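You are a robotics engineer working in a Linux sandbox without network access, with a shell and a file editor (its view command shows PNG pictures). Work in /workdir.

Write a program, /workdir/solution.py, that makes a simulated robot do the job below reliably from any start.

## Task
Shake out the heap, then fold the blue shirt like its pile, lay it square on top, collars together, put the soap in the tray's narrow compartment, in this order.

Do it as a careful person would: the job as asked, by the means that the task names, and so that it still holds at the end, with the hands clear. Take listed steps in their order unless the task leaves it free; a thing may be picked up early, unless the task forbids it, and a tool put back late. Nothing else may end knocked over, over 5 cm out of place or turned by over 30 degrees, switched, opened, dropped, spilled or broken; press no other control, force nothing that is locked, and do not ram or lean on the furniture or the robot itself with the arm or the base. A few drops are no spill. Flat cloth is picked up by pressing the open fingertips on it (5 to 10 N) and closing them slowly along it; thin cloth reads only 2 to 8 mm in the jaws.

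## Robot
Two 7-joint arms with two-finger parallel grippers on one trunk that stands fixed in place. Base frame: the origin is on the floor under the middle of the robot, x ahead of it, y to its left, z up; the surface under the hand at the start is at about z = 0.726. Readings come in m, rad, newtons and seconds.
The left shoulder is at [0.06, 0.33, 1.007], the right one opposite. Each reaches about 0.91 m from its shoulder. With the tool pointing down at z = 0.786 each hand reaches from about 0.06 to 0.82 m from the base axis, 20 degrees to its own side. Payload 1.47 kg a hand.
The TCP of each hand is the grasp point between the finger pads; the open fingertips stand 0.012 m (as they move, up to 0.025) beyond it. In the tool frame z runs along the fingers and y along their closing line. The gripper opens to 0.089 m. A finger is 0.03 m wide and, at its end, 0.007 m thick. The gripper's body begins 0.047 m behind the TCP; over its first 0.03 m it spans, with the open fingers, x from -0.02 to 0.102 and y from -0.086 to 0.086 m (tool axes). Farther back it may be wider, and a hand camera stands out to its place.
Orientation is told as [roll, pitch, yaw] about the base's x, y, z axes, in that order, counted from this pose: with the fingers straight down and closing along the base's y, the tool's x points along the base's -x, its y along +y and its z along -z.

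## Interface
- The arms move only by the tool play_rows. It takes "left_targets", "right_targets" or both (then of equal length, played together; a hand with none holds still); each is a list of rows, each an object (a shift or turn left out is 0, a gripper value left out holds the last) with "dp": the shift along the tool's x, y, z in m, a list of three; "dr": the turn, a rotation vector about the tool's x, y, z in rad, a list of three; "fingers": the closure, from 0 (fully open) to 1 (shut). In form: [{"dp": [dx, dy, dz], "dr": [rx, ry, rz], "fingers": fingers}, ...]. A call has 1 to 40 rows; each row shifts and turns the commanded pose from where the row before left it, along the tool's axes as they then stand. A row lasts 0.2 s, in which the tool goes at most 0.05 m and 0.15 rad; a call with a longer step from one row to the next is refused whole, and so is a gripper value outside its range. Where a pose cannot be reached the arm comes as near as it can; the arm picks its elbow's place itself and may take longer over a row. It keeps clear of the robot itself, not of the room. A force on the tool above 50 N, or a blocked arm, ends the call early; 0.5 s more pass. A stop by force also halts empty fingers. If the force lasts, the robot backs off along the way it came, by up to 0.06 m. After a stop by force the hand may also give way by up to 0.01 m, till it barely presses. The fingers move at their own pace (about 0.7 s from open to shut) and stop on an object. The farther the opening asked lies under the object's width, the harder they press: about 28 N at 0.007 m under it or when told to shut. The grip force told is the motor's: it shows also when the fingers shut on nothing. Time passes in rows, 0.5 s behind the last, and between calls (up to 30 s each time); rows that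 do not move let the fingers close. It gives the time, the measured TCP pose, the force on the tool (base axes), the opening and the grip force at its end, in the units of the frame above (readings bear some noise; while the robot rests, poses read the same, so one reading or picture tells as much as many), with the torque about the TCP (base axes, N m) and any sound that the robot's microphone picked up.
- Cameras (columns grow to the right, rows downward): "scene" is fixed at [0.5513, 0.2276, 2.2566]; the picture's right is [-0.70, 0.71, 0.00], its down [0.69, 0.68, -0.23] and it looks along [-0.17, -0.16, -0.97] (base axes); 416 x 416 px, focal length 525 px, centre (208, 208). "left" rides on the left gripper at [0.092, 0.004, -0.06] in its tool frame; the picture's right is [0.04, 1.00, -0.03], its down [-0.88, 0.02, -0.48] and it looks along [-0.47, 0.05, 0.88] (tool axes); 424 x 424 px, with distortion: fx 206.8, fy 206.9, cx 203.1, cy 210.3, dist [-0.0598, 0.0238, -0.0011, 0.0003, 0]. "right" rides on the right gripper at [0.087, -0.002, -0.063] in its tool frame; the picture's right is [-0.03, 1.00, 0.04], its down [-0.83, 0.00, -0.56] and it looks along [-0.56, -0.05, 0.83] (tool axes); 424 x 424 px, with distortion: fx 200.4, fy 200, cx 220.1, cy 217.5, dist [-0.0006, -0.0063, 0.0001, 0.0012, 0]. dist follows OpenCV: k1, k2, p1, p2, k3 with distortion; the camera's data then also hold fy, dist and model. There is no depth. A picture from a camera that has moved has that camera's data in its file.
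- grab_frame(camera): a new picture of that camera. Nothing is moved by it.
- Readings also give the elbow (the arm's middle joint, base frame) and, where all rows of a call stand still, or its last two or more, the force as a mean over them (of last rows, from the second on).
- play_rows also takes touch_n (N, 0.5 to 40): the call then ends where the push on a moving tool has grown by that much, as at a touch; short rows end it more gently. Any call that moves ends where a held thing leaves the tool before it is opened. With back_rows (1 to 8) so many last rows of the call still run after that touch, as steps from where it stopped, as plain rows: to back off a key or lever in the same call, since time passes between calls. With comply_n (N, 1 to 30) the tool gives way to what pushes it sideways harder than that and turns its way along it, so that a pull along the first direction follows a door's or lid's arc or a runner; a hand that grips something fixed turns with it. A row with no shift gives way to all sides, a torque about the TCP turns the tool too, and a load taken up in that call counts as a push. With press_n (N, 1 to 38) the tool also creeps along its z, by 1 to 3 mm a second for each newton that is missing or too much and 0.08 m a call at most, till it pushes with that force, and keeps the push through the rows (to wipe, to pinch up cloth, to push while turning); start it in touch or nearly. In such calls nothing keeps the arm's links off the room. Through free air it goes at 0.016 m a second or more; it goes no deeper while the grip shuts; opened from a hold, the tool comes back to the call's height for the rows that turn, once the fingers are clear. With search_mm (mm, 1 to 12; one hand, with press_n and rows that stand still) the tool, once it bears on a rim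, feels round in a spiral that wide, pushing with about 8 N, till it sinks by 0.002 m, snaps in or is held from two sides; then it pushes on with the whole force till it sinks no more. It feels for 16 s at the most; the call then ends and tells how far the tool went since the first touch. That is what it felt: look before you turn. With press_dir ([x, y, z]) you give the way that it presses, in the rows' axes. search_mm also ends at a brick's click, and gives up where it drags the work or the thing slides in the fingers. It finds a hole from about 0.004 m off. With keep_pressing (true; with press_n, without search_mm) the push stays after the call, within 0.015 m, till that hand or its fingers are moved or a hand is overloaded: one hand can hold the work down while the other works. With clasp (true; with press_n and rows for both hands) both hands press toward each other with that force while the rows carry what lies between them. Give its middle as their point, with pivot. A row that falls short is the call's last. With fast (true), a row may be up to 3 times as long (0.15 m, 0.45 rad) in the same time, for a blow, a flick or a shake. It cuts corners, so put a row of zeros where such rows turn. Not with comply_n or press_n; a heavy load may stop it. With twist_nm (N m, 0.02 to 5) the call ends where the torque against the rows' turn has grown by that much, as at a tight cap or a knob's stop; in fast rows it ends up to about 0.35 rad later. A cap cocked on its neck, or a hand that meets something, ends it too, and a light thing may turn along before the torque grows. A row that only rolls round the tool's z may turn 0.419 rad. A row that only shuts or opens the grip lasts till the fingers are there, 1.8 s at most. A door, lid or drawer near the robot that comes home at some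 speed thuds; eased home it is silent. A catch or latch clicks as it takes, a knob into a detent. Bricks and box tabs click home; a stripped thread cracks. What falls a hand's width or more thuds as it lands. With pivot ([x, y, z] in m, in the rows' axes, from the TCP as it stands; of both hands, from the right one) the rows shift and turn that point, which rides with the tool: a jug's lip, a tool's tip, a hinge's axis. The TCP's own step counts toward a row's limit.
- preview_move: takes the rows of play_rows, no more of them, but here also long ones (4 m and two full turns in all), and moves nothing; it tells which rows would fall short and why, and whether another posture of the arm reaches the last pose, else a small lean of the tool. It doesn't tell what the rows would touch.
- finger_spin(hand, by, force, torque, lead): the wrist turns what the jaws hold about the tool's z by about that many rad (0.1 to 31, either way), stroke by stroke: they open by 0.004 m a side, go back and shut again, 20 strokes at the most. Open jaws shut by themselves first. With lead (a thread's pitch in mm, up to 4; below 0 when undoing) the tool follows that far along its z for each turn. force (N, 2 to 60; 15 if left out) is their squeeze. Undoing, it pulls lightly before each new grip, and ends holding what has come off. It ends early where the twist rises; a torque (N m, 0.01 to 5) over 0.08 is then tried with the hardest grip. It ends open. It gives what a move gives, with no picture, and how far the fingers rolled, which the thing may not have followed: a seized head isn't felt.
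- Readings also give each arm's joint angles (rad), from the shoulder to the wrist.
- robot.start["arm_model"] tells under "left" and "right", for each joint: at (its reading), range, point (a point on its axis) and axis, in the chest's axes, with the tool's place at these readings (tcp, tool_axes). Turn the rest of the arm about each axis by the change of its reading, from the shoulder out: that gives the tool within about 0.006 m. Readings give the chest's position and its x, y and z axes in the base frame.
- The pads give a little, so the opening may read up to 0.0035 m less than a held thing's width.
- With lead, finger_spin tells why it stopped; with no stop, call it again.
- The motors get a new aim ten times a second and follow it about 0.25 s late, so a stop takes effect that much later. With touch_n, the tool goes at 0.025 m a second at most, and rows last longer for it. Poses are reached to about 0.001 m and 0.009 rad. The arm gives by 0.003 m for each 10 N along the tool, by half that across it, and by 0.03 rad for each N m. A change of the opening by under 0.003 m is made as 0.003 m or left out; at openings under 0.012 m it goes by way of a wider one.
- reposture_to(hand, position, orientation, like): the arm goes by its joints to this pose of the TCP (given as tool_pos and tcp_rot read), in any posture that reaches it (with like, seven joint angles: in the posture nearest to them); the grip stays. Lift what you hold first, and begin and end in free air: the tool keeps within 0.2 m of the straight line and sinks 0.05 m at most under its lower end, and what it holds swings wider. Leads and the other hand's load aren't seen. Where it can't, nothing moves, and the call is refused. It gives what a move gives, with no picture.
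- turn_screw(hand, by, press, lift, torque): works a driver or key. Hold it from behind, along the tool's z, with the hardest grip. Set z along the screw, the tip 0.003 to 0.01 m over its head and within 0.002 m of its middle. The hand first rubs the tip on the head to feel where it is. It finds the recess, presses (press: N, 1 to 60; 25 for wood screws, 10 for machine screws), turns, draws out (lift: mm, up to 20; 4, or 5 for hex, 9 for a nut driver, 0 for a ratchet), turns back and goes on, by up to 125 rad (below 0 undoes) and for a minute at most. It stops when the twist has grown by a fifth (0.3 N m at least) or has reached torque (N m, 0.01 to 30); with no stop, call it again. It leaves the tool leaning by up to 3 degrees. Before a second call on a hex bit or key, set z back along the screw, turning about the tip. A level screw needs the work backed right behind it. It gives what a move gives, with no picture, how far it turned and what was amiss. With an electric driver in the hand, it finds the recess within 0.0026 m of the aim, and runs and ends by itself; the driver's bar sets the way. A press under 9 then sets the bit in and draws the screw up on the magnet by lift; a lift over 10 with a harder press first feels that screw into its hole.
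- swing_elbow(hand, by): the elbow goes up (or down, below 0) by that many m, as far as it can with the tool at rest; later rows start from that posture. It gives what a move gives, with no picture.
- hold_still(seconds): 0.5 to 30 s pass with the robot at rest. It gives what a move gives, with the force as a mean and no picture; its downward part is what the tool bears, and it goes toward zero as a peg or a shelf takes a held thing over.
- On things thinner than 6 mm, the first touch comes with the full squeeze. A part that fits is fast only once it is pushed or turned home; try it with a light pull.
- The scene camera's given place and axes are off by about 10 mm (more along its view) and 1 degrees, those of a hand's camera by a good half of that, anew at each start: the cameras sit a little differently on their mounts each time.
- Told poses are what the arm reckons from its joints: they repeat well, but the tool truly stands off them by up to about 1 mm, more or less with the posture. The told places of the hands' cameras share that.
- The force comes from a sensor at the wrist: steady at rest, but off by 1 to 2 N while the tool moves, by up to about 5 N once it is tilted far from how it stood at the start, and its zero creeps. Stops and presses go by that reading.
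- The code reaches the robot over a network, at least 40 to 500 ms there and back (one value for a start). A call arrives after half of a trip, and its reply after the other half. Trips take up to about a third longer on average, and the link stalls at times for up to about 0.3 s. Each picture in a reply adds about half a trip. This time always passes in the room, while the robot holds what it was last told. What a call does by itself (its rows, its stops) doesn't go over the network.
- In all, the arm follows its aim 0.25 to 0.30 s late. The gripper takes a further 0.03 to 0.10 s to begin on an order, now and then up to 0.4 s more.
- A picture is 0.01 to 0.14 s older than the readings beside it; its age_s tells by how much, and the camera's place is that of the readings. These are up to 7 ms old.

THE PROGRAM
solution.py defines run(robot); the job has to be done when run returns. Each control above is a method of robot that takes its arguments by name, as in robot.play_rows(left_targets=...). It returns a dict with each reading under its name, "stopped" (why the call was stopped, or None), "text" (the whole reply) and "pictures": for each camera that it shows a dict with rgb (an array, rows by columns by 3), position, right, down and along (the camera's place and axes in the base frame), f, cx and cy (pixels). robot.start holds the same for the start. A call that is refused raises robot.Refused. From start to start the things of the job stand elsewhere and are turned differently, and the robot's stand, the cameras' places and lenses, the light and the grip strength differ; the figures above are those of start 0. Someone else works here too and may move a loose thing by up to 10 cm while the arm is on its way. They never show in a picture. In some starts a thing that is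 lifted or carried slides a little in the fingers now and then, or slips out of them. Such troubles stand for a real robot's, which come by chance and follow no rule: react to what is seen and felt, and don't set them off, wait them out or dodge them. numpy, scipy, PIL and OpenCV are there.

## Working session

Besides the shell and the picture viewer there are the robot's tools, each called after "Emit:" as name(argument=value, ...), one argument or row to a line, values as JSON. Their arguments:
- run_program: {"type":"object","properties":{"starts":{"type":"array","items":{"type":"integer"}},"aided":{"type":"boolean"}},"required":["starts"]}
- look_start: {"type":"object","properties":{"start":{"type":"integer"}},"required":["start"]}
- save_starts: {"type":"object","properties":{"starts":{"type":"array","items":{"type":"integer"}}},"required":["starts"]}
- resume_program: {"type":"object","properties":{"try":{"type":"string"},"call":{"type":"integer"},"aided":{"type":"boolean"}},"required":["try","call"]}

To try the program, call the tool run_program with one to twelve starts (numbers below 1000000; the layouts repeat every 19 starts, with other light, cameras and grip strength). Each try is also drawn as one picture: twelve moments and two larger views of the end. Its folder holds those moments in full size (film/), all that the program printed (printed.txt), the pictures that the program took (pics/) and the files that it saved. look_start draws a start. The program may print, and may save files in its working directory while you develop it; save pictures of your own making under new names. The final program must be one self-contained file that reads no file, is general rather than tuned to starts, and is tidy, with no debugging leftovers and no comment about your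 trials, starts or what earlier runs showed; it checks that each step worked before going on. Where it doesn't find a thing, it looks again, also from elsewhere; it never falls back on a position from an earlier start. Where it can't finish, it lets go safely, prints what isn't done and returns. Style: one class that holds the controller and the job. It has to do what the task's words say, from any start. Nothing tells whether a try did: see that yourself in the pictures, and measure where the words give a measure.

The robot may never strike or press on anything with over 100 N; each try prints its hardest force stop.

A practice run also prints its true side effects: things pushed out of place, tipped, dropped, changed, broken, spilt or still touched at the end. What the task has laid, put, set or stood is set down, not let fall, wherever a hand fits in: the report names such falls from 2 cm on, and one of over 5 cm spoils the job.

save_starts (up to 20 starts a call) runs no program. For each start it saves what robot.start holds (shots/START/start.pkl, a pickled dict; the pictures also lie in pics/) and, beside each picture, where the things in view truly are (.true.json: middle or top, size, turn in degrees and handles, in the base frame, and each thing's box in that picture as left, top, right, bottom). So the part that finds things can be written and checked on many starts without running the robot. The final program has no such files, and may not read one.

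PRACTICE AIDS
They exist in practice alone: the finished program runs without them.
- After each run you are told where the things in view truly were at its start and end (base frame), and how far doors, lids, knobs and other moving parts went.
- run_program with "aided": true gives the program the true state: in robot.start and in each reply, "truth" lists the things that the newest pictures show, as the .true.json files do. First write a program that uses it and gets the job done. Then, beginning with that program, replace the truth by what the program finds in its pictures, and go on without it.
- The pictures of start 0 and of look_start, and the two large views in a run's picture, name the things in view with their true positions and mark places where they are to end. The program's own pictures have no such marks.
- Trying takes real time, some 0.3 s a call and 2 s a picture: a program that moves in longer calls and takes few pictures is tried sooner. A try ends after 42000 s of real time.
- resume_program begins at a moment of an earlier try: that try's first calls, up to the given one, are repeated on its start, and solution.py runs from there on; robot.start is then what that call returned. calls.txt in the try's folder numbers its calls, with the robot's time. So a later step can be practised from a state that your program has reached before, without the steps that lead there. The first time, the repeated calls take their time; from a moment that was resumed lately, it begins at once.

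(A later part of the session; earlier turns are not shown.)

```bash
cd /workdir; ls; ls dev dbg runs; wc -l dev/*.py; cat dev/a_head.py dev/b_ctrl.py
```

```text
__pycache__
dbg
dev
pics
runs
shots
solution.py
start0
dbg:
all_left.png
all_right.png
all_scene.png
sheet.py
t.png
tab.py
util.py

dev:
a_head.py
b_ctrl.py
e1.py
e2.py
e3.py
e4.py
e5.py
fitik.py
kin.py
lib.py
mk.sh
mock.py
z_dev.py

runs:
002_start0
003_start0
003_start12
003_start15
003_start4
004_start12
004_start15
004_start2
005_start1
   73 dev/a_head.py
  184 dev/b_ctrl.py
   13 dev/e1.py
   26 dev/e2.py
   43 dev/e3.py
   25 dev/e4.py
   57 dev/e5.py
   32 dev/fitik.py
   19 dev/kin.py
   98 dev/lib.py
   79 dev/mock.py
   43 dev/z_dev.py
  692 total
"""Shake out a heaped shirt, fold it like its pile, stack it there, and put the soap in the tray."""
import cv2
import numpy as np
from scipy import ndimage, optimize
from scipy.spatial.transform import Rotation

HANDS = ("left", "right")
OTHER = {"left": "right", "right": "left"}
SIDE = {"left": 1, "right": -1}
TOLD_ZERO = np.diag([-1.0, 1.0, -1.0])      # tool axes at a told orientation of zero
CAMERA_AHEAD = np.diag([1.0, -1.0, -1.0])   # tool axes with the fingers down and the camera towards +x
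UPPER_ARM, FOREARM = 0.2977, 0.351
WRIST_TO_TCP = (0.076, 0.247)               # along the tool's x and z
FINGERTIP = 0.025                           # shut fingertips beyond the TCP
JAWS = 0.089


class Trouble(Exception):
    """A step did not work."""


def unit(angle):
    return np.stack([np.cos(angle), np.sin(angle)], -1)


def heading(vector):
    vector = np.asarray(vector)
    return np.arctan2(vector[..., 1], vector[..., 0])


def wrap(angle, near=0.0, period=2 * np.pi):
    return (angle - near + period / 2) % period - period / 2 + near


def norm(vector):
    return np.linalg.norm(vector, axis=-1)


def tool_axes(yaw, lean):
    """Tool turned by yaw about the vertical, then tipped so that its fingers lean along the 2-vector lean."""
    yaw, lean = np.asarray(yaw, float), np.asarray(lean, float)
    zero = np.zeros_like(yaw)
    tip = Rotation.from_rotvec(np.stack([lean[..., 1], -lean[..., 0], zero], -1))
    return tip * Rotation.from_rotvec(np.stack([zero, zero, yaw], -1)) * Rotation.from_matrix(CAMERA_AHEAD)


def project(picture, points):
    """Pixel (column, row) of base-frame points; far outside the picture for those the lens cannot see."""
    rays = np.asarray(points, float) - picture["position"]
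    depth = np.maximum(rays @ picture["along"], 1e-3)
    x, y = rays @ picture["right"] / depth, rays @ picture["down"] / depth
    k1, k2, p1, p2, k3 = picture.get("dist", np.zeros(5))
    r2 = np.minimum(x * x + y * y, 3.0)
    gain = 1 + r2 * (k1 + r2 * (k2 + r2 * k3))
    x, y = x * gain + 2 * p1 * x * y + p2 * (r2 + 2 * x * x), y * gain + p1 * (r2 + 2 * y * y) + 2 * p2 * x * y
    pixels = np.stack([picture["cx"] + picture["f"] * x, picture["cy"] + picture.get("fy", picture["f"]) * y], -1)
    return np.where(r2[..., None] < 3.0, pixels - 0.5, -1e3)


def colour_ratio(image, over, under):
    """Log ratio of two colour channels: it hardly changes with the brightness."""
    image = cv2.GaussianBlur(image.astype(np.float32), (0, 0), 0.8) + 4
    return np.log(image[..., over] / image[..., under])


def largest_blob(mask, clean=3):
    mask = cv2.morphologyEx(mask.astype(np.uint8), cv2.MORPH_OPEN, np.ones((clean, clean), np.uint8))
    outlines, _ = cv2.findContours(mask, cv2.RETR_EXTERNAL, cv2.CHAIN_APPROX_NONE)
    blob = np.zeros_like(mask)
    if outlines:
        cv2.drawContours(blob, [max(outlines, key=cv2.contourArea)], 0, 1, -1)
    return blob > 0


class ShirtJob:
    """Controller and job. Places are given in the bench frame: u inwards from the bench's near edge,
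    v to the left from the middle of the free lane beside the tray, h above the bench."""

    CELL = 0.002
    MAP_U = np.arange(0.80, -0.12, -CELL)
    MAP_V = np.arange(0.70, -0.76, -CELL)

    def __init__(self, robot):
        self.robot = robot
        self.state = robot.start
        self.shoulder = {h: np.array([0.06, 0.33 * SIDE[h], 1.007]) for h in HANDS}
        self.origin = np.array([0.25, 0.0, 0.726])
        self.turn = 0.0
        self.cells = np.stack(np.meshgrid(self.MAP_U, self.MAP_V, indexing="ij"), -1)

    # ---------------------------------------------------------------- frames and motion

    def call(self, control, **arguments):
        reply = getattr(self.robot, control)(**arguments)
        if "left_tool_pos" in reply:
            self.state = reply
        return reply

    def bench_axes(self):
        c, s = np.cos(self.turn), np.sin(self.turn)
        return np.array([[c, -s, 0], [s, c, 0], [0, 0, 1]])

    def to_base(self, points):
        return np.asarray(points, float) @ self.bench_axes().T + self.origin

    def to_bench(self, points):
        return (np.asarray(points, float) - self.origin) @ self.bench_axes()

    def place(self, hand):
        return self.to_bench(self.state[hand + "_tool_pos"])

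    def force(self, hand):
        return np.array(self.state[hand + "_wrist_force"]) @ self.bench_axes()

    def holds(self, hand):
        return 0.0008 < self.state[hand + "_gripper_width"] < 0.025

    def from_shoulder(self, hand, points):
        return np.asarray(points, float) - self.to_bench(self.shoulder[hand])[:np.shape(points)[-1]]

    def outward(self, hand, points):
        """Heading from a hand's shoulder to these places."""
        return heading(self.from_shoulder(hand, points))

    def pose(self, hand):
        """(u, v, h, yaw, lean along u, lean along v) of a hand."""
        axes = self.bench_axes().T @ Rotation.from_euler("xyz", self.state[hand + "_tcp_rot"]).as_matrix() @ TOLD_ZERO
        flat = norm(axes[:2, 2])
        lean = axes[:2, 2] / max(flat, 1e-9) * np.arctan2(flat, -axes[2, 2])
        camera = CAMERA_AHEAD @ tool_axes(0.0, lean).inv().apply(axes[:, 0])
        place = self.place(hand)
        return np.r_[place, wrap(heading(camera), self.outward(hand, place)), lean]

    def reachable(self, hand, poses):
        """The poses, drawn in to the arm's reach and leaning outwards or inwards as far as that takes."""
        poses = np.array(poses, float)
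        arm = self.from_shoulder(hand, poses[:, :3])
        length, tool = np.minimum(norm(arm), 0.895), np.hypot(*WRIST_TO_TCP)
        poses[:, :3] -= arm * (1 - length / norm(arm))[:, None]
        wrist = np.interp(length, [0.75, 0.895], [0.605, 0.642])
        slack = np.arccos(np.clip((length ** 2 + tool ** 2 - wrist ** 2) / (2 * length * tool), -1, 1))
        least = np.arccos(-arm[:, 2] / norm(arm)) - np.arctan2(*WRIST_TO_TCP) - slack
        room = (norm(arm[:, :2]) - np.interp(arm[:, 2], [0.0, 0.3], [0.18, 0.12])) / tool
        most = np.arcsin(np.minimum(room, 0.9)) + 5 * np.maximum(room - 0.9, 0) - np.arctan2(*WRIST_TO_TCP)
        out = unit(heading(arm))
        lean = (poses[:, 4:] * out).sum(1)
        poses[:, 4:] += out * (np.maximum(np.minimum(lean, most), least) - lean)[:, None]
        return poses

    def move(self, *legs, speed=0.5, **options):
        """Play legs one after the other. A leg maps hands to their goals (at, yaw, lean, gap; each optional)
        and may give its own speed or least number of rows. A goal with a place and no lean is upright."""
        hands = [h for h in HANDS if any(h in leg for leg in legs)]
        track = {h: [self.pose(h)] for h in hands}
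        gaps = {h: [] for h in hands}
        share = np.linspace(0, 1, 25)
        for leg in legs:
            step = 0.198 * min(leg.get("speed", speed), 0.24 if options else 0.74)
            swing = 0.14 if step < 0.05 else 0.36
            lines, cost = {}, np.full(len(share) - 1, 1e-9)
            for h in hands:
                goal, first = leg.get(h, {}), track[h][-1]
                at = goal.get("at", first[:3])
                last = np.r_[at, goal.get("yaw", first[3]), goal.get("lean", (0, 0) if "at" in goal else first[4:])]
                fit = (lambda poses: self.reachable(h, poses)) if "at" in goal else np.array
                lines[h] = fit(first + share[:, None] * (fit([last])[0] - first))
                lines[h] += (1 - share[:, None]) * (first - lines[h][0])
                axes = tool_axes(lines[h][:, 3], lines[h][:, 4:])
                cost = np.max([cost, (axes[:-1].inv() * axes[1:]).magnitude() / swing,
                               norm(np.diff(lines[h][:, :3], axis=0)) / step], 0)
            cost = np.r_[0, np.cumsum(cost)]
            marks = np.linspace(0, cost[-1], max(leg.get("rows", 1), int(np.ceil(cost[-1]))) + 1)[1:]
            for h in hands:
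                track[h] += list(np.stack([np.interp(marks, cost, column) for column in lines[h].T], -1))
                gaps[h] += [leg.get(h, {}).get("gap")] * len(marks)
        rows = {}
        for h in hands:
            poses = np.array(track[h])
            axes = tool_axes(poses[:, 3], poses[:, 4:])
            shifts = axes[:-1].inv().apply(np.diff(poses[:, :3], axis=0))
            turns = (axes[:-1].inv() * axes[1:]).as_rotvec()
            if norm(shifts).max() > 0.0499 or norm(turns).max() > 0.1499:
                options["fast"] = True
            rows[h] = [{"dp": dp.tolist(), "dr": dr.tolist(), **({} if gap is None else {"fingers": 1 - float(gap) / JAWS})}
                       for dp, dr, gap in zip(shifts, turns, gaps[h])]
        for start in range(0, len(rows[hands[0]]), 40):
            reply = self.call("play_rows", **{h + "_targets": rows[h][start:start + 40] for h in hands}, **options)
            if reply["stopped"]:
                break
        return reply["stopped"]

    def reposture(self, hand, at, yaw, lean):
        """Go to a pose by the joints, ending with the elbow straight above the line to the hand."""
        arm = self.from_shoulder(hand, at)
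        out = heading(arm)
        tip = np.dot(lean, unit(out))
        side, along = WRIST_TO_TCP
        reach = norm(arm[:2]) - along * np.sin(tip) - side * np.cos(tip)
        rise = arm[2] + along * np.cos(tip) - side * np.sin(tip)
        bend = np.arccos(np.clip((reach ** 2 + rise ** 2 - UPPER_ARM ** 2 - FOREARM ** 2) / (2 * UPPER_ARM * FOREARM), -1, 1))
        lift = np.arctan2(reach, rise) - np.arctan2(FOREARM * np.sin(bend), UPPER_ARM + FOREARM * np.cos(bend)) - 0.177
        elbow = bend + 0.4
        like = [-SIDE[hand] * (out + self.turn), lift, 0, elbow, 0, np.pi - tip - lift - elbow, SIDE[hand] * wrap(yaw - out)]
        axes = self.bench_axes() @ tool_axes(yaw, lean).as_matrix()
        self.call("reposture_to", hand=hand, position=self.to_base(at).tolist(), like=[float(q) for q in like],
                  orientation=Rotation.from_matrix(axes @ TOLD_ZERO).as_euler("xyz").tolist())

    def straighten(self, hand):
        """Bring back an elbow that has wandered sideways; the hand has to be in free air."""
        joints = self.state[hand + "_joint angles"]
        if max(abs(joints[2]), abs(joints[4])) > 0.6:
            pose = self.pose(hand)
            self.reposture(hand, pose[:3], pose[3], pose[4:])

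    # ---------------------------------------------------------------- seeing

    def picture(self, camera):
        return self.call("grab_frame", camera=camera)["pictures"][camera]

    def top_view(self, picture, height=0.003):
        """The picture laid on the map of the bench at this height, and which cells it covers."""
        coarse = cv2.resize(self.cells, None, fx=0.2, fy=0.2, interpolation=cv2.INTER_AREA)
        pixels = project(picture, self.to_base(np.dstack([coarse, np.full(coarse.shape[:2], height)])))
        pixels = cv2.resize(pixels.astype(np.float32), self.cells.shape[1::-1], interpolation=cv2.INTER_LINEAR)
        seen = ((pixels > 1) & (pixels < len(picture["rgb"]) - 2)).all(-1)
        return cv2.remap(np.ascontiguousarray(picture["rgb"]), pixels, None, cv2.INTER_LINEAR), seen

    def cloth_in(self, picture, height=0.003):
        """Map of the loose shirt in a picture."""
        view, seen = self.top_view(picture, height)
        blue = colour_ratio(view, 2, 0)
        u, v = self.cells[..., 0], self.cells[..., 1]
        lane = seen & (u > 0) & (np.abs(v) < self.lane)
        bench, cloth = np.percentile(blue[lane], [8, 96])
        return largest_blob((blue > bench + 0.55 * max(cloth - bench, 0.5)) & seen & (u > -0.01) & (v > -self.lane))

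    def corner(self, cloth, direction, inset=0.022):
        """Where to pinch the part of the cloth that lies farthest in a direction, and which way it points."""
        points = self.cells[cloth]
        tip = points[np.argmax(points @ direction)]
        way = heading(tip - points[norm(points - tip) < 0.05].mean(0))
        return tip - inset * unit(way), way

    # ---------------------------------------------------------------- handling cloth

    def pinch(self, grips, gap=0.05, floor=0.0, above=0.12):
        """Pinch up cloth; grips maps hands to (place, yaw). Tells whether every hand has some."""
        def at(height):
            return {h: {"at": [*p, floor + height], "yaw": yaw, "gap": gap} for h, (p, yaw) in grips.items()}
        self.move(at(above), {**at(0.05), "speed": 0.35}, {**at(FINGERTIP + 0.008), "speed": 0.1})
        self.move({**{h: {"gap": gap} for h in grips}, "rows": 3},
                  *[{h: {"gap": gap * k} for h in grips} for k in (0.66, 0.33, 0)], press_n=6)
        return all(self.holds(h) for h in grips)

    def pair(self, u, span, height, middle=0.0, **goal):
        """Leg that takes both hands side by side."""
        return {h: {"at": [u, middle + SIDE[h] * span / 2, height], **goal} for h in HANDS}
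```

```bash
cd /workdir; cat dev/z_dev.py dev/e5.py dev/mk.sh; cat dbg/sheet.py dbg/util.py
```

```text
import time, pickle, traceback
np.set_printoptions(precision=3, suppress=True, linewidth=200)
class Dev(ShirtJob):
    def __init__(s, robot):
        s.n = 0; s.truth = {}; s.hist = []; s.f = open('log.txt', 'w'); s.note(robot.start)
        super().__init__(robot)
    def note(s, r):
        for t in r.get('truth') or []:
            n = t['name']
            if n != 'folded blue shirt' or n not in s.truth or t['centre'][2] > s.truth[n]['centre'][2] - .005: s.truth[n] = t
    def log(s, *a): print(*a, file=s.f, flush=True)
    def keys(s):
        sh = s.truth['blue shirt']; return s.to_bench(sh['own_corners'] + [sh['neck']])
    def call(s, name, **k):
        t = time.time(); r = super().call(name, **k); s.n += 1; s.note(r)
        s.hist.append((name, k, dict(r), dict(origin=s.origin.copy(), turn=s.turn, lane=getattr(s, 'lane', None))))
        if name == 'grab_frame':
            s.log(f"[{s.n}] pic {k['camera']}", *((*np.round(s.keys()*100).astype(int).tolist(), s.truth['blue shirt']['lies_open']) if 'blue shirt' in s.truth else ()))
        else:
            s.log(f"[{s.n}] {name[:4]} {time.time()-t:.0f}s t={r.get('t')} {(r.get('stopped') or '')[10:90]}",
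              *[f"{h[0]}:{s.place(h)} w={s.state[h+'_gripper_width']*1000:.1f} F={s.force(h).round(1)}" for h in HANDS if h+'_targets' in k or k.get('hand')==h],
              *[l.replace('out of reach, approached as far as the arm can','OOR') for l in r['text'].split('\n') if 'reach' in l or 'sound' in l or 'heard' in l])
        return r
    def true_frame(s):
        s.reposture('right', [0.15,-0.35,0.5], 0, [0.45,0]); s.picture('right')
        s.reposture('left', [0.15,0.2,0.5], 0, [0.45,0]); s.picture('left')
        t = s.truth['orange van tray']; s.turn = np.radians(t['yaw'] + 90); s.lane = 0.26
        s.origin = np.r_[np.array(t['centre'][:2]) - unit(s.turn) * 0.285 + unit(s.turn + np.pi/2) * (t['size'][0]/2 + s.lane), t['foot_top_z'][0]]
        s.log('frame', s.origin.tolist(), s.turn)
    def show(s, pic, cloth, pts=(), height=0.003):
        v = s.top_view(pic, height)[0][..., ::-1].copy()
        cv2.drawContours(v, cv2.findContours(cloth.astype(np.uint8), 0, 1)[0], -1, (0,255,0), 1)
        for p in pts: cv2.circle(v, (int((s.MAP_V[0]-p[1])/s.CELL), int((s.MAP_U[0]-p[0])/s.CELL)), 4, (0,0,255), -1)
        if 'blue shirt' in s.truth:
            for n, p in zip(['H1','H2','S1','S2','N'], s.keys()):
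                q = (int((s.MAP_V[0]-p[1])/s.CELL), int((s.MAP_U[0]-p[0])/s.CELL)); cv2.circle(v, q, 2, (0,255,255), -1); cv2.putText(v, n, q, 0, .45, (0,255,255))
        cv2.imwrite(f'v{s.n:03d}.png', v[:, 120:580])
def run(robot):
    c = Dev(robot)
    try: experiment(c)
    except Exception: c.log(traceback.format_exc())
    pickle.dump(c.hist, open('hist.pkl', 'wb'))
def experiment(c):
    c.true_frame()
    U = lambda x: x - c.origin[0]
    def yawfor(h, p, way): return wrap(way, c.outward(h, p), np.pi)
    pic = c.picture('left'); cloth = c.cloth_in(pic, 0.03)
    p, way = c.corner(cloth, unit(c.outward('left', c.cells[cloth].mean(0)) + np.pi - 0.5), 0.02); c.show(pic, cloth, [p], .03)
    c.pinch({'left': (p, yawfor('left', p, way+np.pi/2))}, above=0.22)
    top = np.array([U(.58), -0.02, .80])
    def shake(f, n=2): return [{**f(d), 'speed': .74} for d in (-.14, 0)*n]
    c.move({'left': dict(at=[*p, .2])}, {'left': dict(at=top, yaw=c.outward('left', top)), 'right': dict(at=[U(.36), -.3, .45], lean=[.4, .15])},
           *shake(lambda d: {'left': dict(at=top+[0, 0, d], lean=1.45*unit(c.outward('left', top)))}))
    end = np.array([U(.28), .22, .28])
    c.move({'left': dict(at=top+(end-top)*[.6, .6, .4])}, {'left': dict(at=end), 'right': dict(at=[U(.40), -.15, .42], lean=[.4, 0])}, speed=.4)
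    pic = c.picture('right'); cloth = c.cloth_in(pic)
    p, way = c.corner(cloth, (top-end)[:2]); c.show(pic, cloth, [p])
    c.pinch({'right': (p, yawfor('right', p, way))})
    top = np.array([U(.56), 0.06, .82])
    c.move({'left': dict(at=[max(U(.28), .06), .18, .12])}, {'left': dict(gap=.06), 'rows': 3}, {'left': dict(at=[U(.3), .3, .42], lean=[.4, -.2], yaw=-.3)},
           {'right': dict(at=[*p, .2])}, {'right': dict(at=top, yaw=c.outward('right', top))},
           *shake(lambda d: {'right': dict(at=top+[0, 0, d], lean=1.5*unit(c.outward('right', top)))}))
    end = np.array([U(.32), -.5, .33])
    c.move({'right': dict(at=top+(end-top)*[.5, .5, .35])}, {'right': dict(at=end), 'left': dict(at=[U(.42), .1, .42], lean=[.4, 0], yaw=0)}, speed=.4)
    pic = c.picture('left'); cloth = c.cloth_in(pic)
    p, way = c.corner(cloth, (top-end)[:2]); c.show(pic, cloth, [p])
    c.pinch({'left': (p, yawfor('left', p, way))})
    def spread(depth, stretch=True):
        span = norm(c.place('left')-c.place('right'))-.03
        c.move({h: dict(at=[*c.place(h)[:2]*.95+.05*c.place(OTHER[h])[:2], max(c.place(h)[2], .2)]) for h in HANDS}, c.pair(U(.55), span, depth+.08, yaw=0, lean=[1.0, 0]))
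        if stretch:
            t0 = (c.force('right')-c.force('left'))[1]/2
            for i in range(8):
                span += .035; c.move(c.pair(U(.55), span, depth+.08, lean=[1.0, 0]))
                if (c.force('right')-c.force('left'))[1]/2-t0 > 1.2: break
        c.move(*shake(lambda d: c.pair(U(.55), span, depth+.08+d, lean=[1.0, 0]), 1), {**c.pair(U(.80), span, depth+.03, lean=[1.1, 0]), 'speed': .74},
               c.pair(U(.70), span, depth-.14, lean=[.6, 0]), c.pair(U(.42), span, .25), c.pair(max(U(.28), .04), min(span, .48), .045), speed=.45)
        rel = {h: c.place(h)[:2] for h in HANDS}
        c.move({**{h: dict(gap=.06) for h in HANDS}, 'rows': 3}, {h: dict(at=c.place(h)+[0, 0, .12]) for h in HANDS}, c.pair(U(.38), .32, .55, yaw=0, lean=[.35, 0], gap=JAWS))
        for h in HANDS: c.straighten(h)
        pics = [c.picture(h) for h in HANDS]
        return rel, pics, c.cloth_in(pics[0])
    rel, pics, cloth = spread(.56, False)
    for it in range(3):
        K = c.keys(); hem = [h for h in HANDS if norm(K[:2, :2]-rel[h]).min() < .08]
        c.log('hem hands', hem)
        if len(hem) == 2: break
        if it == 0 or not hem:
            p, way = c.corner(cloth, [1, 0]); keep = 'left' if p[1] > 0 else 'right'
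            c.log('keep', keep)
            if hem: keep = hem[0]
        else:
            keep = hem[0]; p, way = c.corner(cloth, [1, SIDE[keep]])
        q, way2 = c.corner(cloth & (norm(c.cells-rel[keep]) < .1), [-1, SIDE[keep]])
        c.show(pics[0], cloth, [p, q]); h = OTHER[keep]
        if SIDE[keep]*(q[1]-p[1]) < .15: h, keep = keep, h
        c.pinch({h: (p, yawfor(h, p, way)), keep: (q, yawfor(keep, q, way2))})
        rel, pics, cloth = spread(.62)
    c.show(pics[0], cloth)
#!/bin/bash
cd /workdir/dev; cat a_head.py b_ctrl.py $(ls [c-d]_*.py 2>/dev/null) z_dev.py "$@" > ../solution.py; python3 -m py_compile ../solution.py
import sys,glob,cv2,numpy as np,os
# usage: sheet.py out cols size run:first-last ...
cols=int(sys.argv[1]); S=int(sys.argv[2]); ims=[]
for a in sys.argv[3:]:
    run,_,sel=a.partition(':')
    for f in sorted(glob.glob(f'/workdir/runs/{run}/pics/*.png')):
        n=int(os.path.basename(f)[:3])
        if sel:
            if not any((int(s.split('-')[0])<=n<=int(s.split('-')[-1])) for s in sel.split(',')): continue
        im=cv2.resize(cv2.imread(f),(S,S),interpolation=cv2.INTER_CUBIC if S>424 else cv2.INTER_AREA)
        cv2.putText(im,f.split('/')[3][9:]+':'+os.path.basename(f)[:5],(3,15),0,0.5,(0,255,255),1); ims.append(im)
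while len(ims)%cols: ims.append(ims[0]*0)
cv2.imwrite('/workdir/dbg/t.png',np.vstack([np.hstack(ims[i:i+cols]) for i in range(0,len(ims),cols)]))
import numpy as np, cv2, json, pickle
def project(p,P):
    P=np.asarray(P,float)-np.asarray(p['position'])
    z=P@np.asarray(p['along']); x=P@np.asarray(p['right'])/z; y=P@np.asarray(p['down'])/z
    if 'dist' in p:
        k1,k2,p1,p2,k3=p['dist']; r=x*x+y*y; g=1+k1*r+k2*r*r+k3*r**3
        bad=r>2.6
        x,y=x*g+2*p1*x*y+p2*(r+2*x*x), y*g+p1*(r+2*y*y)+2*p2*x*y
        x=np.where(bad,1e3,x)
    x=np.where(z<=0,1e3,x)
    return np.stack([p['cx']+p['f']*x,p['cy']+p.get('fy',p['f'])*y],-1)
def top(p,z,x0=0.15,x1=1.35,y0=-0.8,y1=0.8,res=0.002):
    xs=np.arange(x1,x0,-res); ys=np.arange(y1,y0,-res)
    X,Y=np.meshgrid(xs,ys,indexing='ij')
    uv=project(p,np.stack([X,Y,np.full_like(X,z)],-1)).astype(np.float32)
    return cv2.remap(p['rgb'],uv[...,0]-.5,uv[...,1]-.5,cv2.INTER_CUBIC)
def grid(im,x0=0.15,x1=1.35,y0=-0.8,y1=0.8,res=0.002):
    im=im.copy()
    for x in np.arange(np.ceil(x0*10)/10,x1,0.1):
        r=int((x1-x)/res); cv2.putText(im,'%.1f'%x,(0,r),0,0.4,(255,255,0))
        for y in np.arange(np.ceil(y0*10)/10,y1,0.1):
            c=int((y1-y)/res); cv2.circle(im,(c,r),1,(255,255,0),-1)
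    for y in np.arange(np.ceil(y0*10)/10,y1,0.1):
        cv2.putText(im,'%.1f'%y,(int((y1-y)/res)-10,12),0,0.4,(255,255,0))
    return im
def loadpic(path):
    p=json.load(open(path.replace('.png','.json'))); p['rgb']=cv2.imread(path)[...,::-1].copy(); return p
```

View /workdir/start0/pics/000_scene.png

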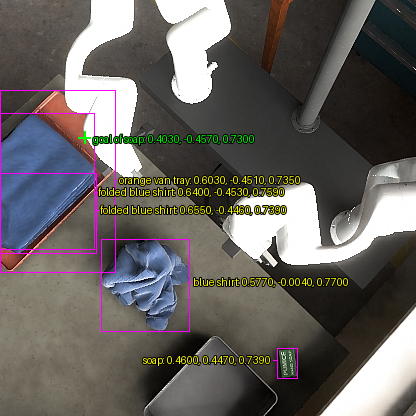

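```bash
cd /workdir/dev; ./mk.sh e5.py
```

```text
(no output)
```

Emit:
run_program(
  starts=[2,12,15],
  aided=true,
)

```text
start 2: the program ran to its end; ended at 141 s after 64 calls; force stops 0; side effects: none; picture: runs/006_start2/film.png
truly, at the start (base frame, m): blue shirt middle [0.536, -0.031, 0.771], its own corners (two of the hem, then the upper outer ends) [[0.629, -0.021, 0.731], [0.526, -0.05, 0.729], [0.613, 0.095, 0.739], [0.605, -0.089, 0.728]], the middle of its top edge [0.426, -0.002, 0.732], 12% lying open; soap middle [0.358, 0.327, 0.74], turned -27.0 degrees; tray's narrow compartment top [0.394, -0.504, 0.732], turned -88.0 degrees; folded blue shirt middle [0.646, -0.5, 0.761], turned -87.0 degrees; orange van tray middle [0.606, -0.498, 0.737], turned -88.0 degrees; folded blue shirt middle [0.663, -0.494, 0.741], turned -90.0 degrees
truly, at the end (base frame, m): blue shirt middle [0.683, -0.409, 0.772], its own corners (two of the hem, then the upper outer ends) [[0.455, -0.4, 0.754], [0.34, -0.364, 0.76], [0.877, -0.499, 0.764], [0.896, -0.539, 0.728]], the middle of its top edge [0.88, -0.353, 0.729], 33% lying open; soap middle [0.358, 0.327, 0.74], turned -27.0 degrees; tray's narrow compartment top [0.394, -0.504, 0.732], turned -88.0 degrees

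start 12: the program ran to its end; ended at 81 s after 37 calls; force stops 1, the hardest at 70 N; side effects: shirt basket was pushed out of place; picture: runs/006_start12/film.png
truly, at the start (base frame, m): blue shirt middle [0.559, 0.079, 0.761], its own corners (two of the hem, then the upper outer ends) [[0.506, 0.109, 0.741], [0.58, 0.108, 0.73], [0.489, -0.063, 0.729], [0.518, 0.12, 0.729]], the middle of its top edge [0.691, 0.027, 0.732], 15% lying open; soap middle [0.461, 0.34, 0.742], turned 52.0 degrees; tray's narrow compartment top [0.382, -0.425, 0.732], turned -94.0 degrees; washing basket middle [0.759, 0.367, 0.77], turned -4.0 degrees; folded blue shirt middle [0.636, -0.446, 0.762], turned -93.0 degrees; orange van tray middle [0.596, -0.44, 0.738], turned -94.0 degrees; folded blue shirt middle [0.654, -0.442, 0.741], turned -95.0 degrees
truly, at the end (base frame, m): blue shirt middle [0.465, 0.236, 0.755], its own corners (two of the hem, then the upper outer ends) [[0.462, 0.135, 0.733], [0.4, 0.071, 0.731], [0.51, 0.104, 0.738], [0.486, 0.253, 0.764]], the middle of its top edge [0.521, 0.247, 0.733], 16% lying open; tray's narrow compartment top [0.382, -0.425, 0.732], turned -94.0 degrees

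start 15: the program ran to its end; ended at 10 s after 4 calls; force stops 0; side effects: none; picture: runs/006_start15/film.png
truly, at the start (base frame, m): blue shirt middle [0.498, -0.016, 0.764], its own corners (two of the hem, then the upper outer ends) [[0.41, -0.032, 0.726], [0.532, -0.028, 0.725], [0.48, -0.176, 0.73], [0.438, 0.034, 0.725]], the middle of its top edge [0.613, -0.063, 0.728], 13% lying open; soap middle [0.388, 0.294, 0.738], turned -168.0 degrees; tray's narrow compartment top [0.341, -0.521, 0.728], turned -94.0 degrees
truly, at the end (base frame, m): blue shirt middle [0.498, -0.016, 0.764], its own corners (two of the hem, then the upper outer ends) [[0.41, -0.032, 0.726], [0.532, -0.028, 0.725], [0.48, -0.176, 0.73], [0.438, 0.034, 0.725]], the middle of its top edge [0.613, -0.063, 0.728], 13% lying open; soap middle [0.388, 0.294, 0.738], turned -168.0 degrees; tray's narrow compartment top [0.341, -0.521, 0.728], turned -94.0 degrees
```

```bash
cd /workdir; cat runs/006_start2/log.txt | cut -c1-230; tail -5 runs/006_start15/log.txt; ls runs/006_start2
```

```text
[1] repo 2s t=3.7  r:[ 0.15 -0.35  0.5 ] w=88.9 F=[ 0.2  0.2 -0.1]
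[2] pic right [38, -2, 1] [28, -5, 0] [36, 10, 1] [36, -9, 0] [18, 0, 1] 0.12
[3] repo 3s t=8.3  l:[0.15 0.2  0.5 ] w=88.9 F=[-0.3 -0.2  0. ]
[4] pic left [38, -2, 1] [28, -5, 0] [36, 10, 1] [36, -9, 0] [18, 0, 1] 0.12
frame [0.30625407945923855, -0.0807067780095494, 0.727] 0.03490658503988659
[5] pic left [32, 5, 0] [22, 2, 0] [31, 16, 1] [30, -2, 0] [12, 7, 1] 0.12
[6] play 10s t=11.5  l:[0.159 0.125 0.034] w=49.9 F=[ 0.2 -0.   1.6]
[7] play 55s t=15.7  l:[0.16  0.123 0.029] w=4.7 F=[-0.  -0.8  6.3]
[8] play 44s t=20.4  l:[ 0.275 -0.021  0.797] w=3.1 F=[ 0.7 -0.  -0.2] r:[ 0.054 -0.299  0.45 ] w=88.9 F=[0.  0.1 0.1]
[9] play 23s t=23.1  l:[-0.026  0.219  0.279] w=3.1 F=[-0.1  0.3  0.1] r:[ 0.094 -0.15   0.421] w=88.9 F=[ 0.1 -0.4  0.1]
[10] pic right [22, -2, 0] [29, 3, 2] [-10, 16, -2] [-2, 25, 0] [-2, 25, 21] 0.21
[11] play 22s t=25.6  r:[ 0.232 -0.011  0.034] w=49.9 F=[-0.1  0.   2.1]
[12] play 48s t=29.1  r:[ 0.234 -0.01   0.036] w=10.9 F=[1.4 1.  6.1]
[13] play 93s t=35.8  l:[-0.006  0.299  0.42 ] w=59.5 F=[-0.  -0.6  0.3] r:[0.257 0.059 0.817] w=9.1 F=[-0.5 -0.4 -0.8]
[14] play 49s t=39.5  l:[0.113 0.1   0.421] w=59.5 F=[0.5 0.1 0.2] r:[ 0.013 -0.5    0.332] w=8.8 F=[-0.1  0.2 -0.6]
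[15] pic left [3, -50, 24] [1, -46, 28] [-5, -32, 0] [8, -26, 3] [16, -24, 3] 0.18
[16] play 38s t=42.5  l:[ 0.145 -0.246  0.038] w=50.4 F=[-1.1  3.3  7.1]
[17] play 56s t=45.9  l:[ 0.144 -0.241  0.043] w=6.8 F=[-1.5  7.4  4. ]
[18] play 49s t=49.4  l:[0.245 0.189 0.635] w=6.0 F=[ 0.8 -0.8 -0.1] r:[ 0.244 -0.193  0.638] w=8.8 F=[ 0.   0.2 -0.4]
[19] play 58s t=53.5  l:[0.043 0.189 0.045] w=5.7 F=[0.5 0.7 1.9] r:[ 0.041 -0.191  0.047] w=8.8 F=[ 1.3 -0.7  5.7]
[20] play 45s t=57.8  l:[0.075 0.162 0.55 ] w=88.9 F=[ 0.1 -0.   0.2] r:[ 0.074 -0.157  0.548] w=88.4 F=[-0.1 -0.1  0.2]
[21] repo 1s t=59.6  l:[0.076 0.161 0.55 ] w=88.9 F=[0.  0.4 0.5]
[22] pic left [8, -24, 0] [7, -14, 4] [21, 18, 0] [18, 16, 0] [4, 19, 2] 0.21
[23] pic right [8, -24, 0] [7, -14, 4] [21, 18, 0] [18, 16, 0] [4, 19, 2] 0.21
hem hands ['right']
keep left
[24] play 8s t=62.9  l:[0.211 0.161 0.033] w=49.9 F=[0.1 0.1 0.1] r:[ 0.011 -0.228  0.035] w=50.4 F=[-1.6 -0.3  8.7]
[25] play 122s t=70.5  l:[0.212 0.16  0.027] w=5.7 F=[-0.  -0.5  6. ] r:[ 0.01  -0.228  0.037] w=6.0 F=[-1.9  0.1  5.6]
[26] play 29s t=73.1  l:[0.241 0.2   0.698] w=5.2 F=[-0.1 -1.1 -0.2] r:[ 0.243 -0.202  0.699] w=4.7 F=[ 0.2  0.3 -0.8]
[27] play 9s t=74.2  l:[0.244 0.221 0.699] w=5.2 F=[ 0.5 -0.7  0. ] r:[ 0.243 -0.221  0.699] w=4.7 F=[ 0.1  0.7 -0.5]
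[28] play 10s t=75.2  l:[0.243 0.239 0.699] w=5.2 F=[ 0.7 -1.   0.2] r:[ 0.245 -0.24   0.699] w=4.7 F=[ 0.   0.4 -0.7]
[29] play 9s t=76.2  l:[0.244 0.256 0.7  ] w=5.2 F=[ 0.3 -1.1  0.2] r:[ 0.244 -0.255  0.701] w=4.7 F=[ 0.1  0.9 -0.5]
[30] play 16s t=77.8  l:[0.244 0.273 0.7  ] w=3.9 F=[ 0.8 -2.7  0.2] r:[ 0.244 -0.273  0.7  ] w=5.2 F=[ 0.2  2.5 -0.9]
[31] play 55s t=82.1  l:[0.038 0.241 0.047] w=3.9 F=[ 0.3 -0.   0.1] r:[ 0.041 -0.243  0.045] w=4.7 F=[ 0.4 -0.6  2.2]
[32] play 31s t=85.3  l:[0.073 0.161 0.55 ] w=88.9 F=[0.  0.3 0.4] r:[ 0.074 -0.162  0.55 ] w=88.9 F=[0.  0.2 0.3]
[33] pic left [12, -19, 0] [4, -24, 4] [5, 26, 1] [56, -5, 0] [31, 22, 0] 0.66
[34] pic right [12, -19, 0] [4, -24, 4] [5, 26, 1] [56, -5, 0] [31, 22, 0] 0.66
hem hands ['right']
[35] play 13s t=89.4  l:[ 0.502 -0.038  0.045] w=49.9 F=[-0.1 -0.3  0.4] r:[ 0.047 -0.242  0.04 ] w=52.5 F=[ 1.9 -5.5 15.4]
[36] play 21s t=91.4  l:[ 0.506 -0.04   0.04 ] w=49.9 F=[ 0.1 -0.2  0.7] r:[ 0.045 -0.241  0.042] w=51.2 F=[ 1.6 -0.3  7.8] left hand OOR: row 3 (row 3: the arm is stretched; short by 0.0 m and 0.0 rad)
[37] play 17s t=93.2  row 2 (right hand): the held thing left the tool; the commanded pose is now the l:[ 0.487 -0.05   0.181] w=49.9 F=[ 0.3 -0.   0.2] r:[ 0.064 -0.231  0.179] w=49.7 F=[0.  0.2 0.1]
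[38] play 5s t=95.5  l:[0.243 0.255 0.7  ] w=49.9 F=[-0.6  0.1  0.9] r:[ 0.244 -0.254  0.7  ] w=49.7 F=[ 0.2 -0.   0. ]
[39] play 1s t=96.7  l:[0.244 0.27  0.7  ] w=49.9 F=[ 0.1 -0.1  0.4] r:[ 0.244 -0.271  0.7  ] w=49.7 F=[ 0.1 -0.1  0. ]
[40] play 1s t=97.8  l:[0.243 0.288 0.701] w=49.9 F=[0.  0.1 0.6] r:[ 0.243 -0.289  0.7  ] w=49.7 F=[ 0.4 -0.   0.2]
[41] play 1s t=99.0  l:[0.244 0.307 0.699] w=49.9 F=[ 0.1 -0.1  0.8] r:[ 0.244 -0.306  0.7  ] w=49.7 F=[ 0.2 -0.2  0.2]
[42] play 1s t=100.3  l:[0.243 0.324 0.701] w=49.9 F=[ 0.5 -0.4  0.7] r:[ 0.244 -0.324  0.7  ] w=49.7 F=[ 0.1 -0.   0.2]
[43] play 1s t=101.4  l:[0.244 0.341 0.7  ] w=49.9 F=[0.3 0.1 0.5] r:[ 0.244 -0.341  0.7  ] w=49.7 F=[-0.  -0.1  0.2]
[44] play 1s t=102.4  l:[0.244 0.359 0.7  ] w=49.9 F=[0.4 0.1 0.5] r:[ 0.244 -0.359  0.7  ] w=49.7 F=[-0.  -0.3  0.2]
[45] play 1s t=103.4  l:[0.243 0.376 0.701] w=49.9 F=[-0.1 -0.5  0.6] r:[ 0.243 -0.376  0.7  ] w=49.7 F=[ 0.2 -0.1  0.2]
[46] play 10s t=107.9  l:[0.043 0.242 0.043] w=49.9 F=[ 0.   0.3 -0.4] r:[ 0.04  -0.24   0.045] w=49.7 F=[-0.2 -0.2  0.9]
[47] play 24s t=110.9  l:[0.076 0.16  0.55 ] w=88.9 F=[0.5 0.2 0.1] r:[ 0.074 -0.159  0.549] w=88.9 F=[ 0.3 -0.2 -0.2]
[48] pic left [12, -19, 0] [5, -24, 3] [5, 25, 1] [56, -5, 0] [31, 22, 0] 0.66
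[49] pic right [12, -19, 0] [5, -24, 3] [5, 25, 1] [56, -5, 0] [31, 22, 0] 0.66
hem hands ['right']
[50] play 8s t=114.7  l:[ 0.499 -0.04   0.045] w=49.9 F=[-0.  -0.1  1. ] r:[ 0.055 -0.236  0.039] w=52.8 F=[ 2.8 -1.8 12.5]
[51] play 43s t=118.0  l:[ 0.504 -0.043  0.039] w=0.0 F=[0.5 0.3 0.7] r:[ 0.05  -0.235  0.038] w=8.3 F=[-1.2  0.2  5.5]
[52] play 35s t=121.4  l:[0.243 0.231 0.699] w=0.0 F=[ 0.1 -0.   0.5] r:[ 0.246 -0.229  0.697] w=7.3 F=[ 0.5 -0.1 -1.7]
[53] play 17s t=123.4  l:[0.244 0.249 0.7  ] w=0.0 F=[ 0.3 -0.2  0.7] r:[ 0.244 -0.249  0.701] w=7.3 F=[ 0.2 -0.1 -1.4]
[54] play 10s t=124.5  l:[0.244 0.267 0.699] w=0.0 F=[-0.  -0.3  0.7] r:[ 0.244 -0.267  0.7  ] w=7.3 F=[ 0.1 -0.  -1.2]
[55] play 9s t=125.6  l:[0.244 0.283 0.701] w=0.0 F=[ 0.6 -0.1  0.8] r:[ 0.243 -0.284  0.7  ] w=7.3 F=[ 0.3 -0.  -1.1]
[56] play 10s t=126.6  l:[0.243 0.302 0.7  ] w=0.0 F=[ 0.1 -0.6  0.5] r:[ 0.243 -0.301  0.7  ] w=7.3 F=[ 0.3 -0.1 -1.5]
[57] play 17s t=128.4  l:[0.244 0.319 0.7  ] w=0.0 F=[ 0.1 -0.3  0.3] r:[ 0.244 -0.319  0.701] w=7.3 F=[ 0.3 -0.  -1.2]
[58] play 10s t=129.5  l:[0.244 0.336 0.7  ] w=0.0 F=[ 0.1 -0.8  0.4] r:[ 0.243 -0.336  0.7  ] w=7.3 F=[ 0.3 -0.  -1.4]
[59] play 12s t=130.7  l:[0.243 0.355 0.7  ] w=0.0 F=[-0.1 -0.6  0.5] r:[ 0.245 -0.354  0.701] w=7.3 F=[ 0.5  0.1 -1.1]
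[60] play 10s t=131.7  l:[0.243 0.371 0.7  ] w=0.0 F=[-0.  -0.2  0.7] r:[ 0.243 -0.371  0.7  ] w=7.3 F=[ 0.3 -0.1 -1.3]
[61] play 58s t=136.6  l:[0.041 0.242 0.046] w=0.0 F=[0.1 0.1 0.3] r:[ 0.037 -0.241  0.047] w=7.3 F=[ 0.7 -0.5  2.1]
[62] play 31s t=140.4  l:[0.073 0.16  0.549] w=88.9 F=[-0.1  0.2 -0.1] r:[ 0.075 -0.16   0.549] w=88.9 F=[ 0.1  0.1 -0.1]
[63] pic left [14, -32, 3] [2, -28, 3] [56, -44, 4] [57, -48, 0] [56, -29, 0] 0.33
[64] pic right [14, -32, 3] [2, -28, 3] [56, -44, 4] [57, -48, 0] [56, -29, 0] 0.33
  File "solution.py", line 285, in true_frame
    t = s.truth['orange van tray']; s.turn = np.radians(t['yaw'] + 90); s.lane = 0.26
        ~~~~~~~^^^^^^^^^^^^^^^^^^^
KeyError: 'orange van tray'

calls.txt
film
film.png
hist.pkl
log.txt
pics
printed.txt
solution.py
v005.png
v010.png
v015.png
v023.png
v034.png
v049.png
v064.png
```

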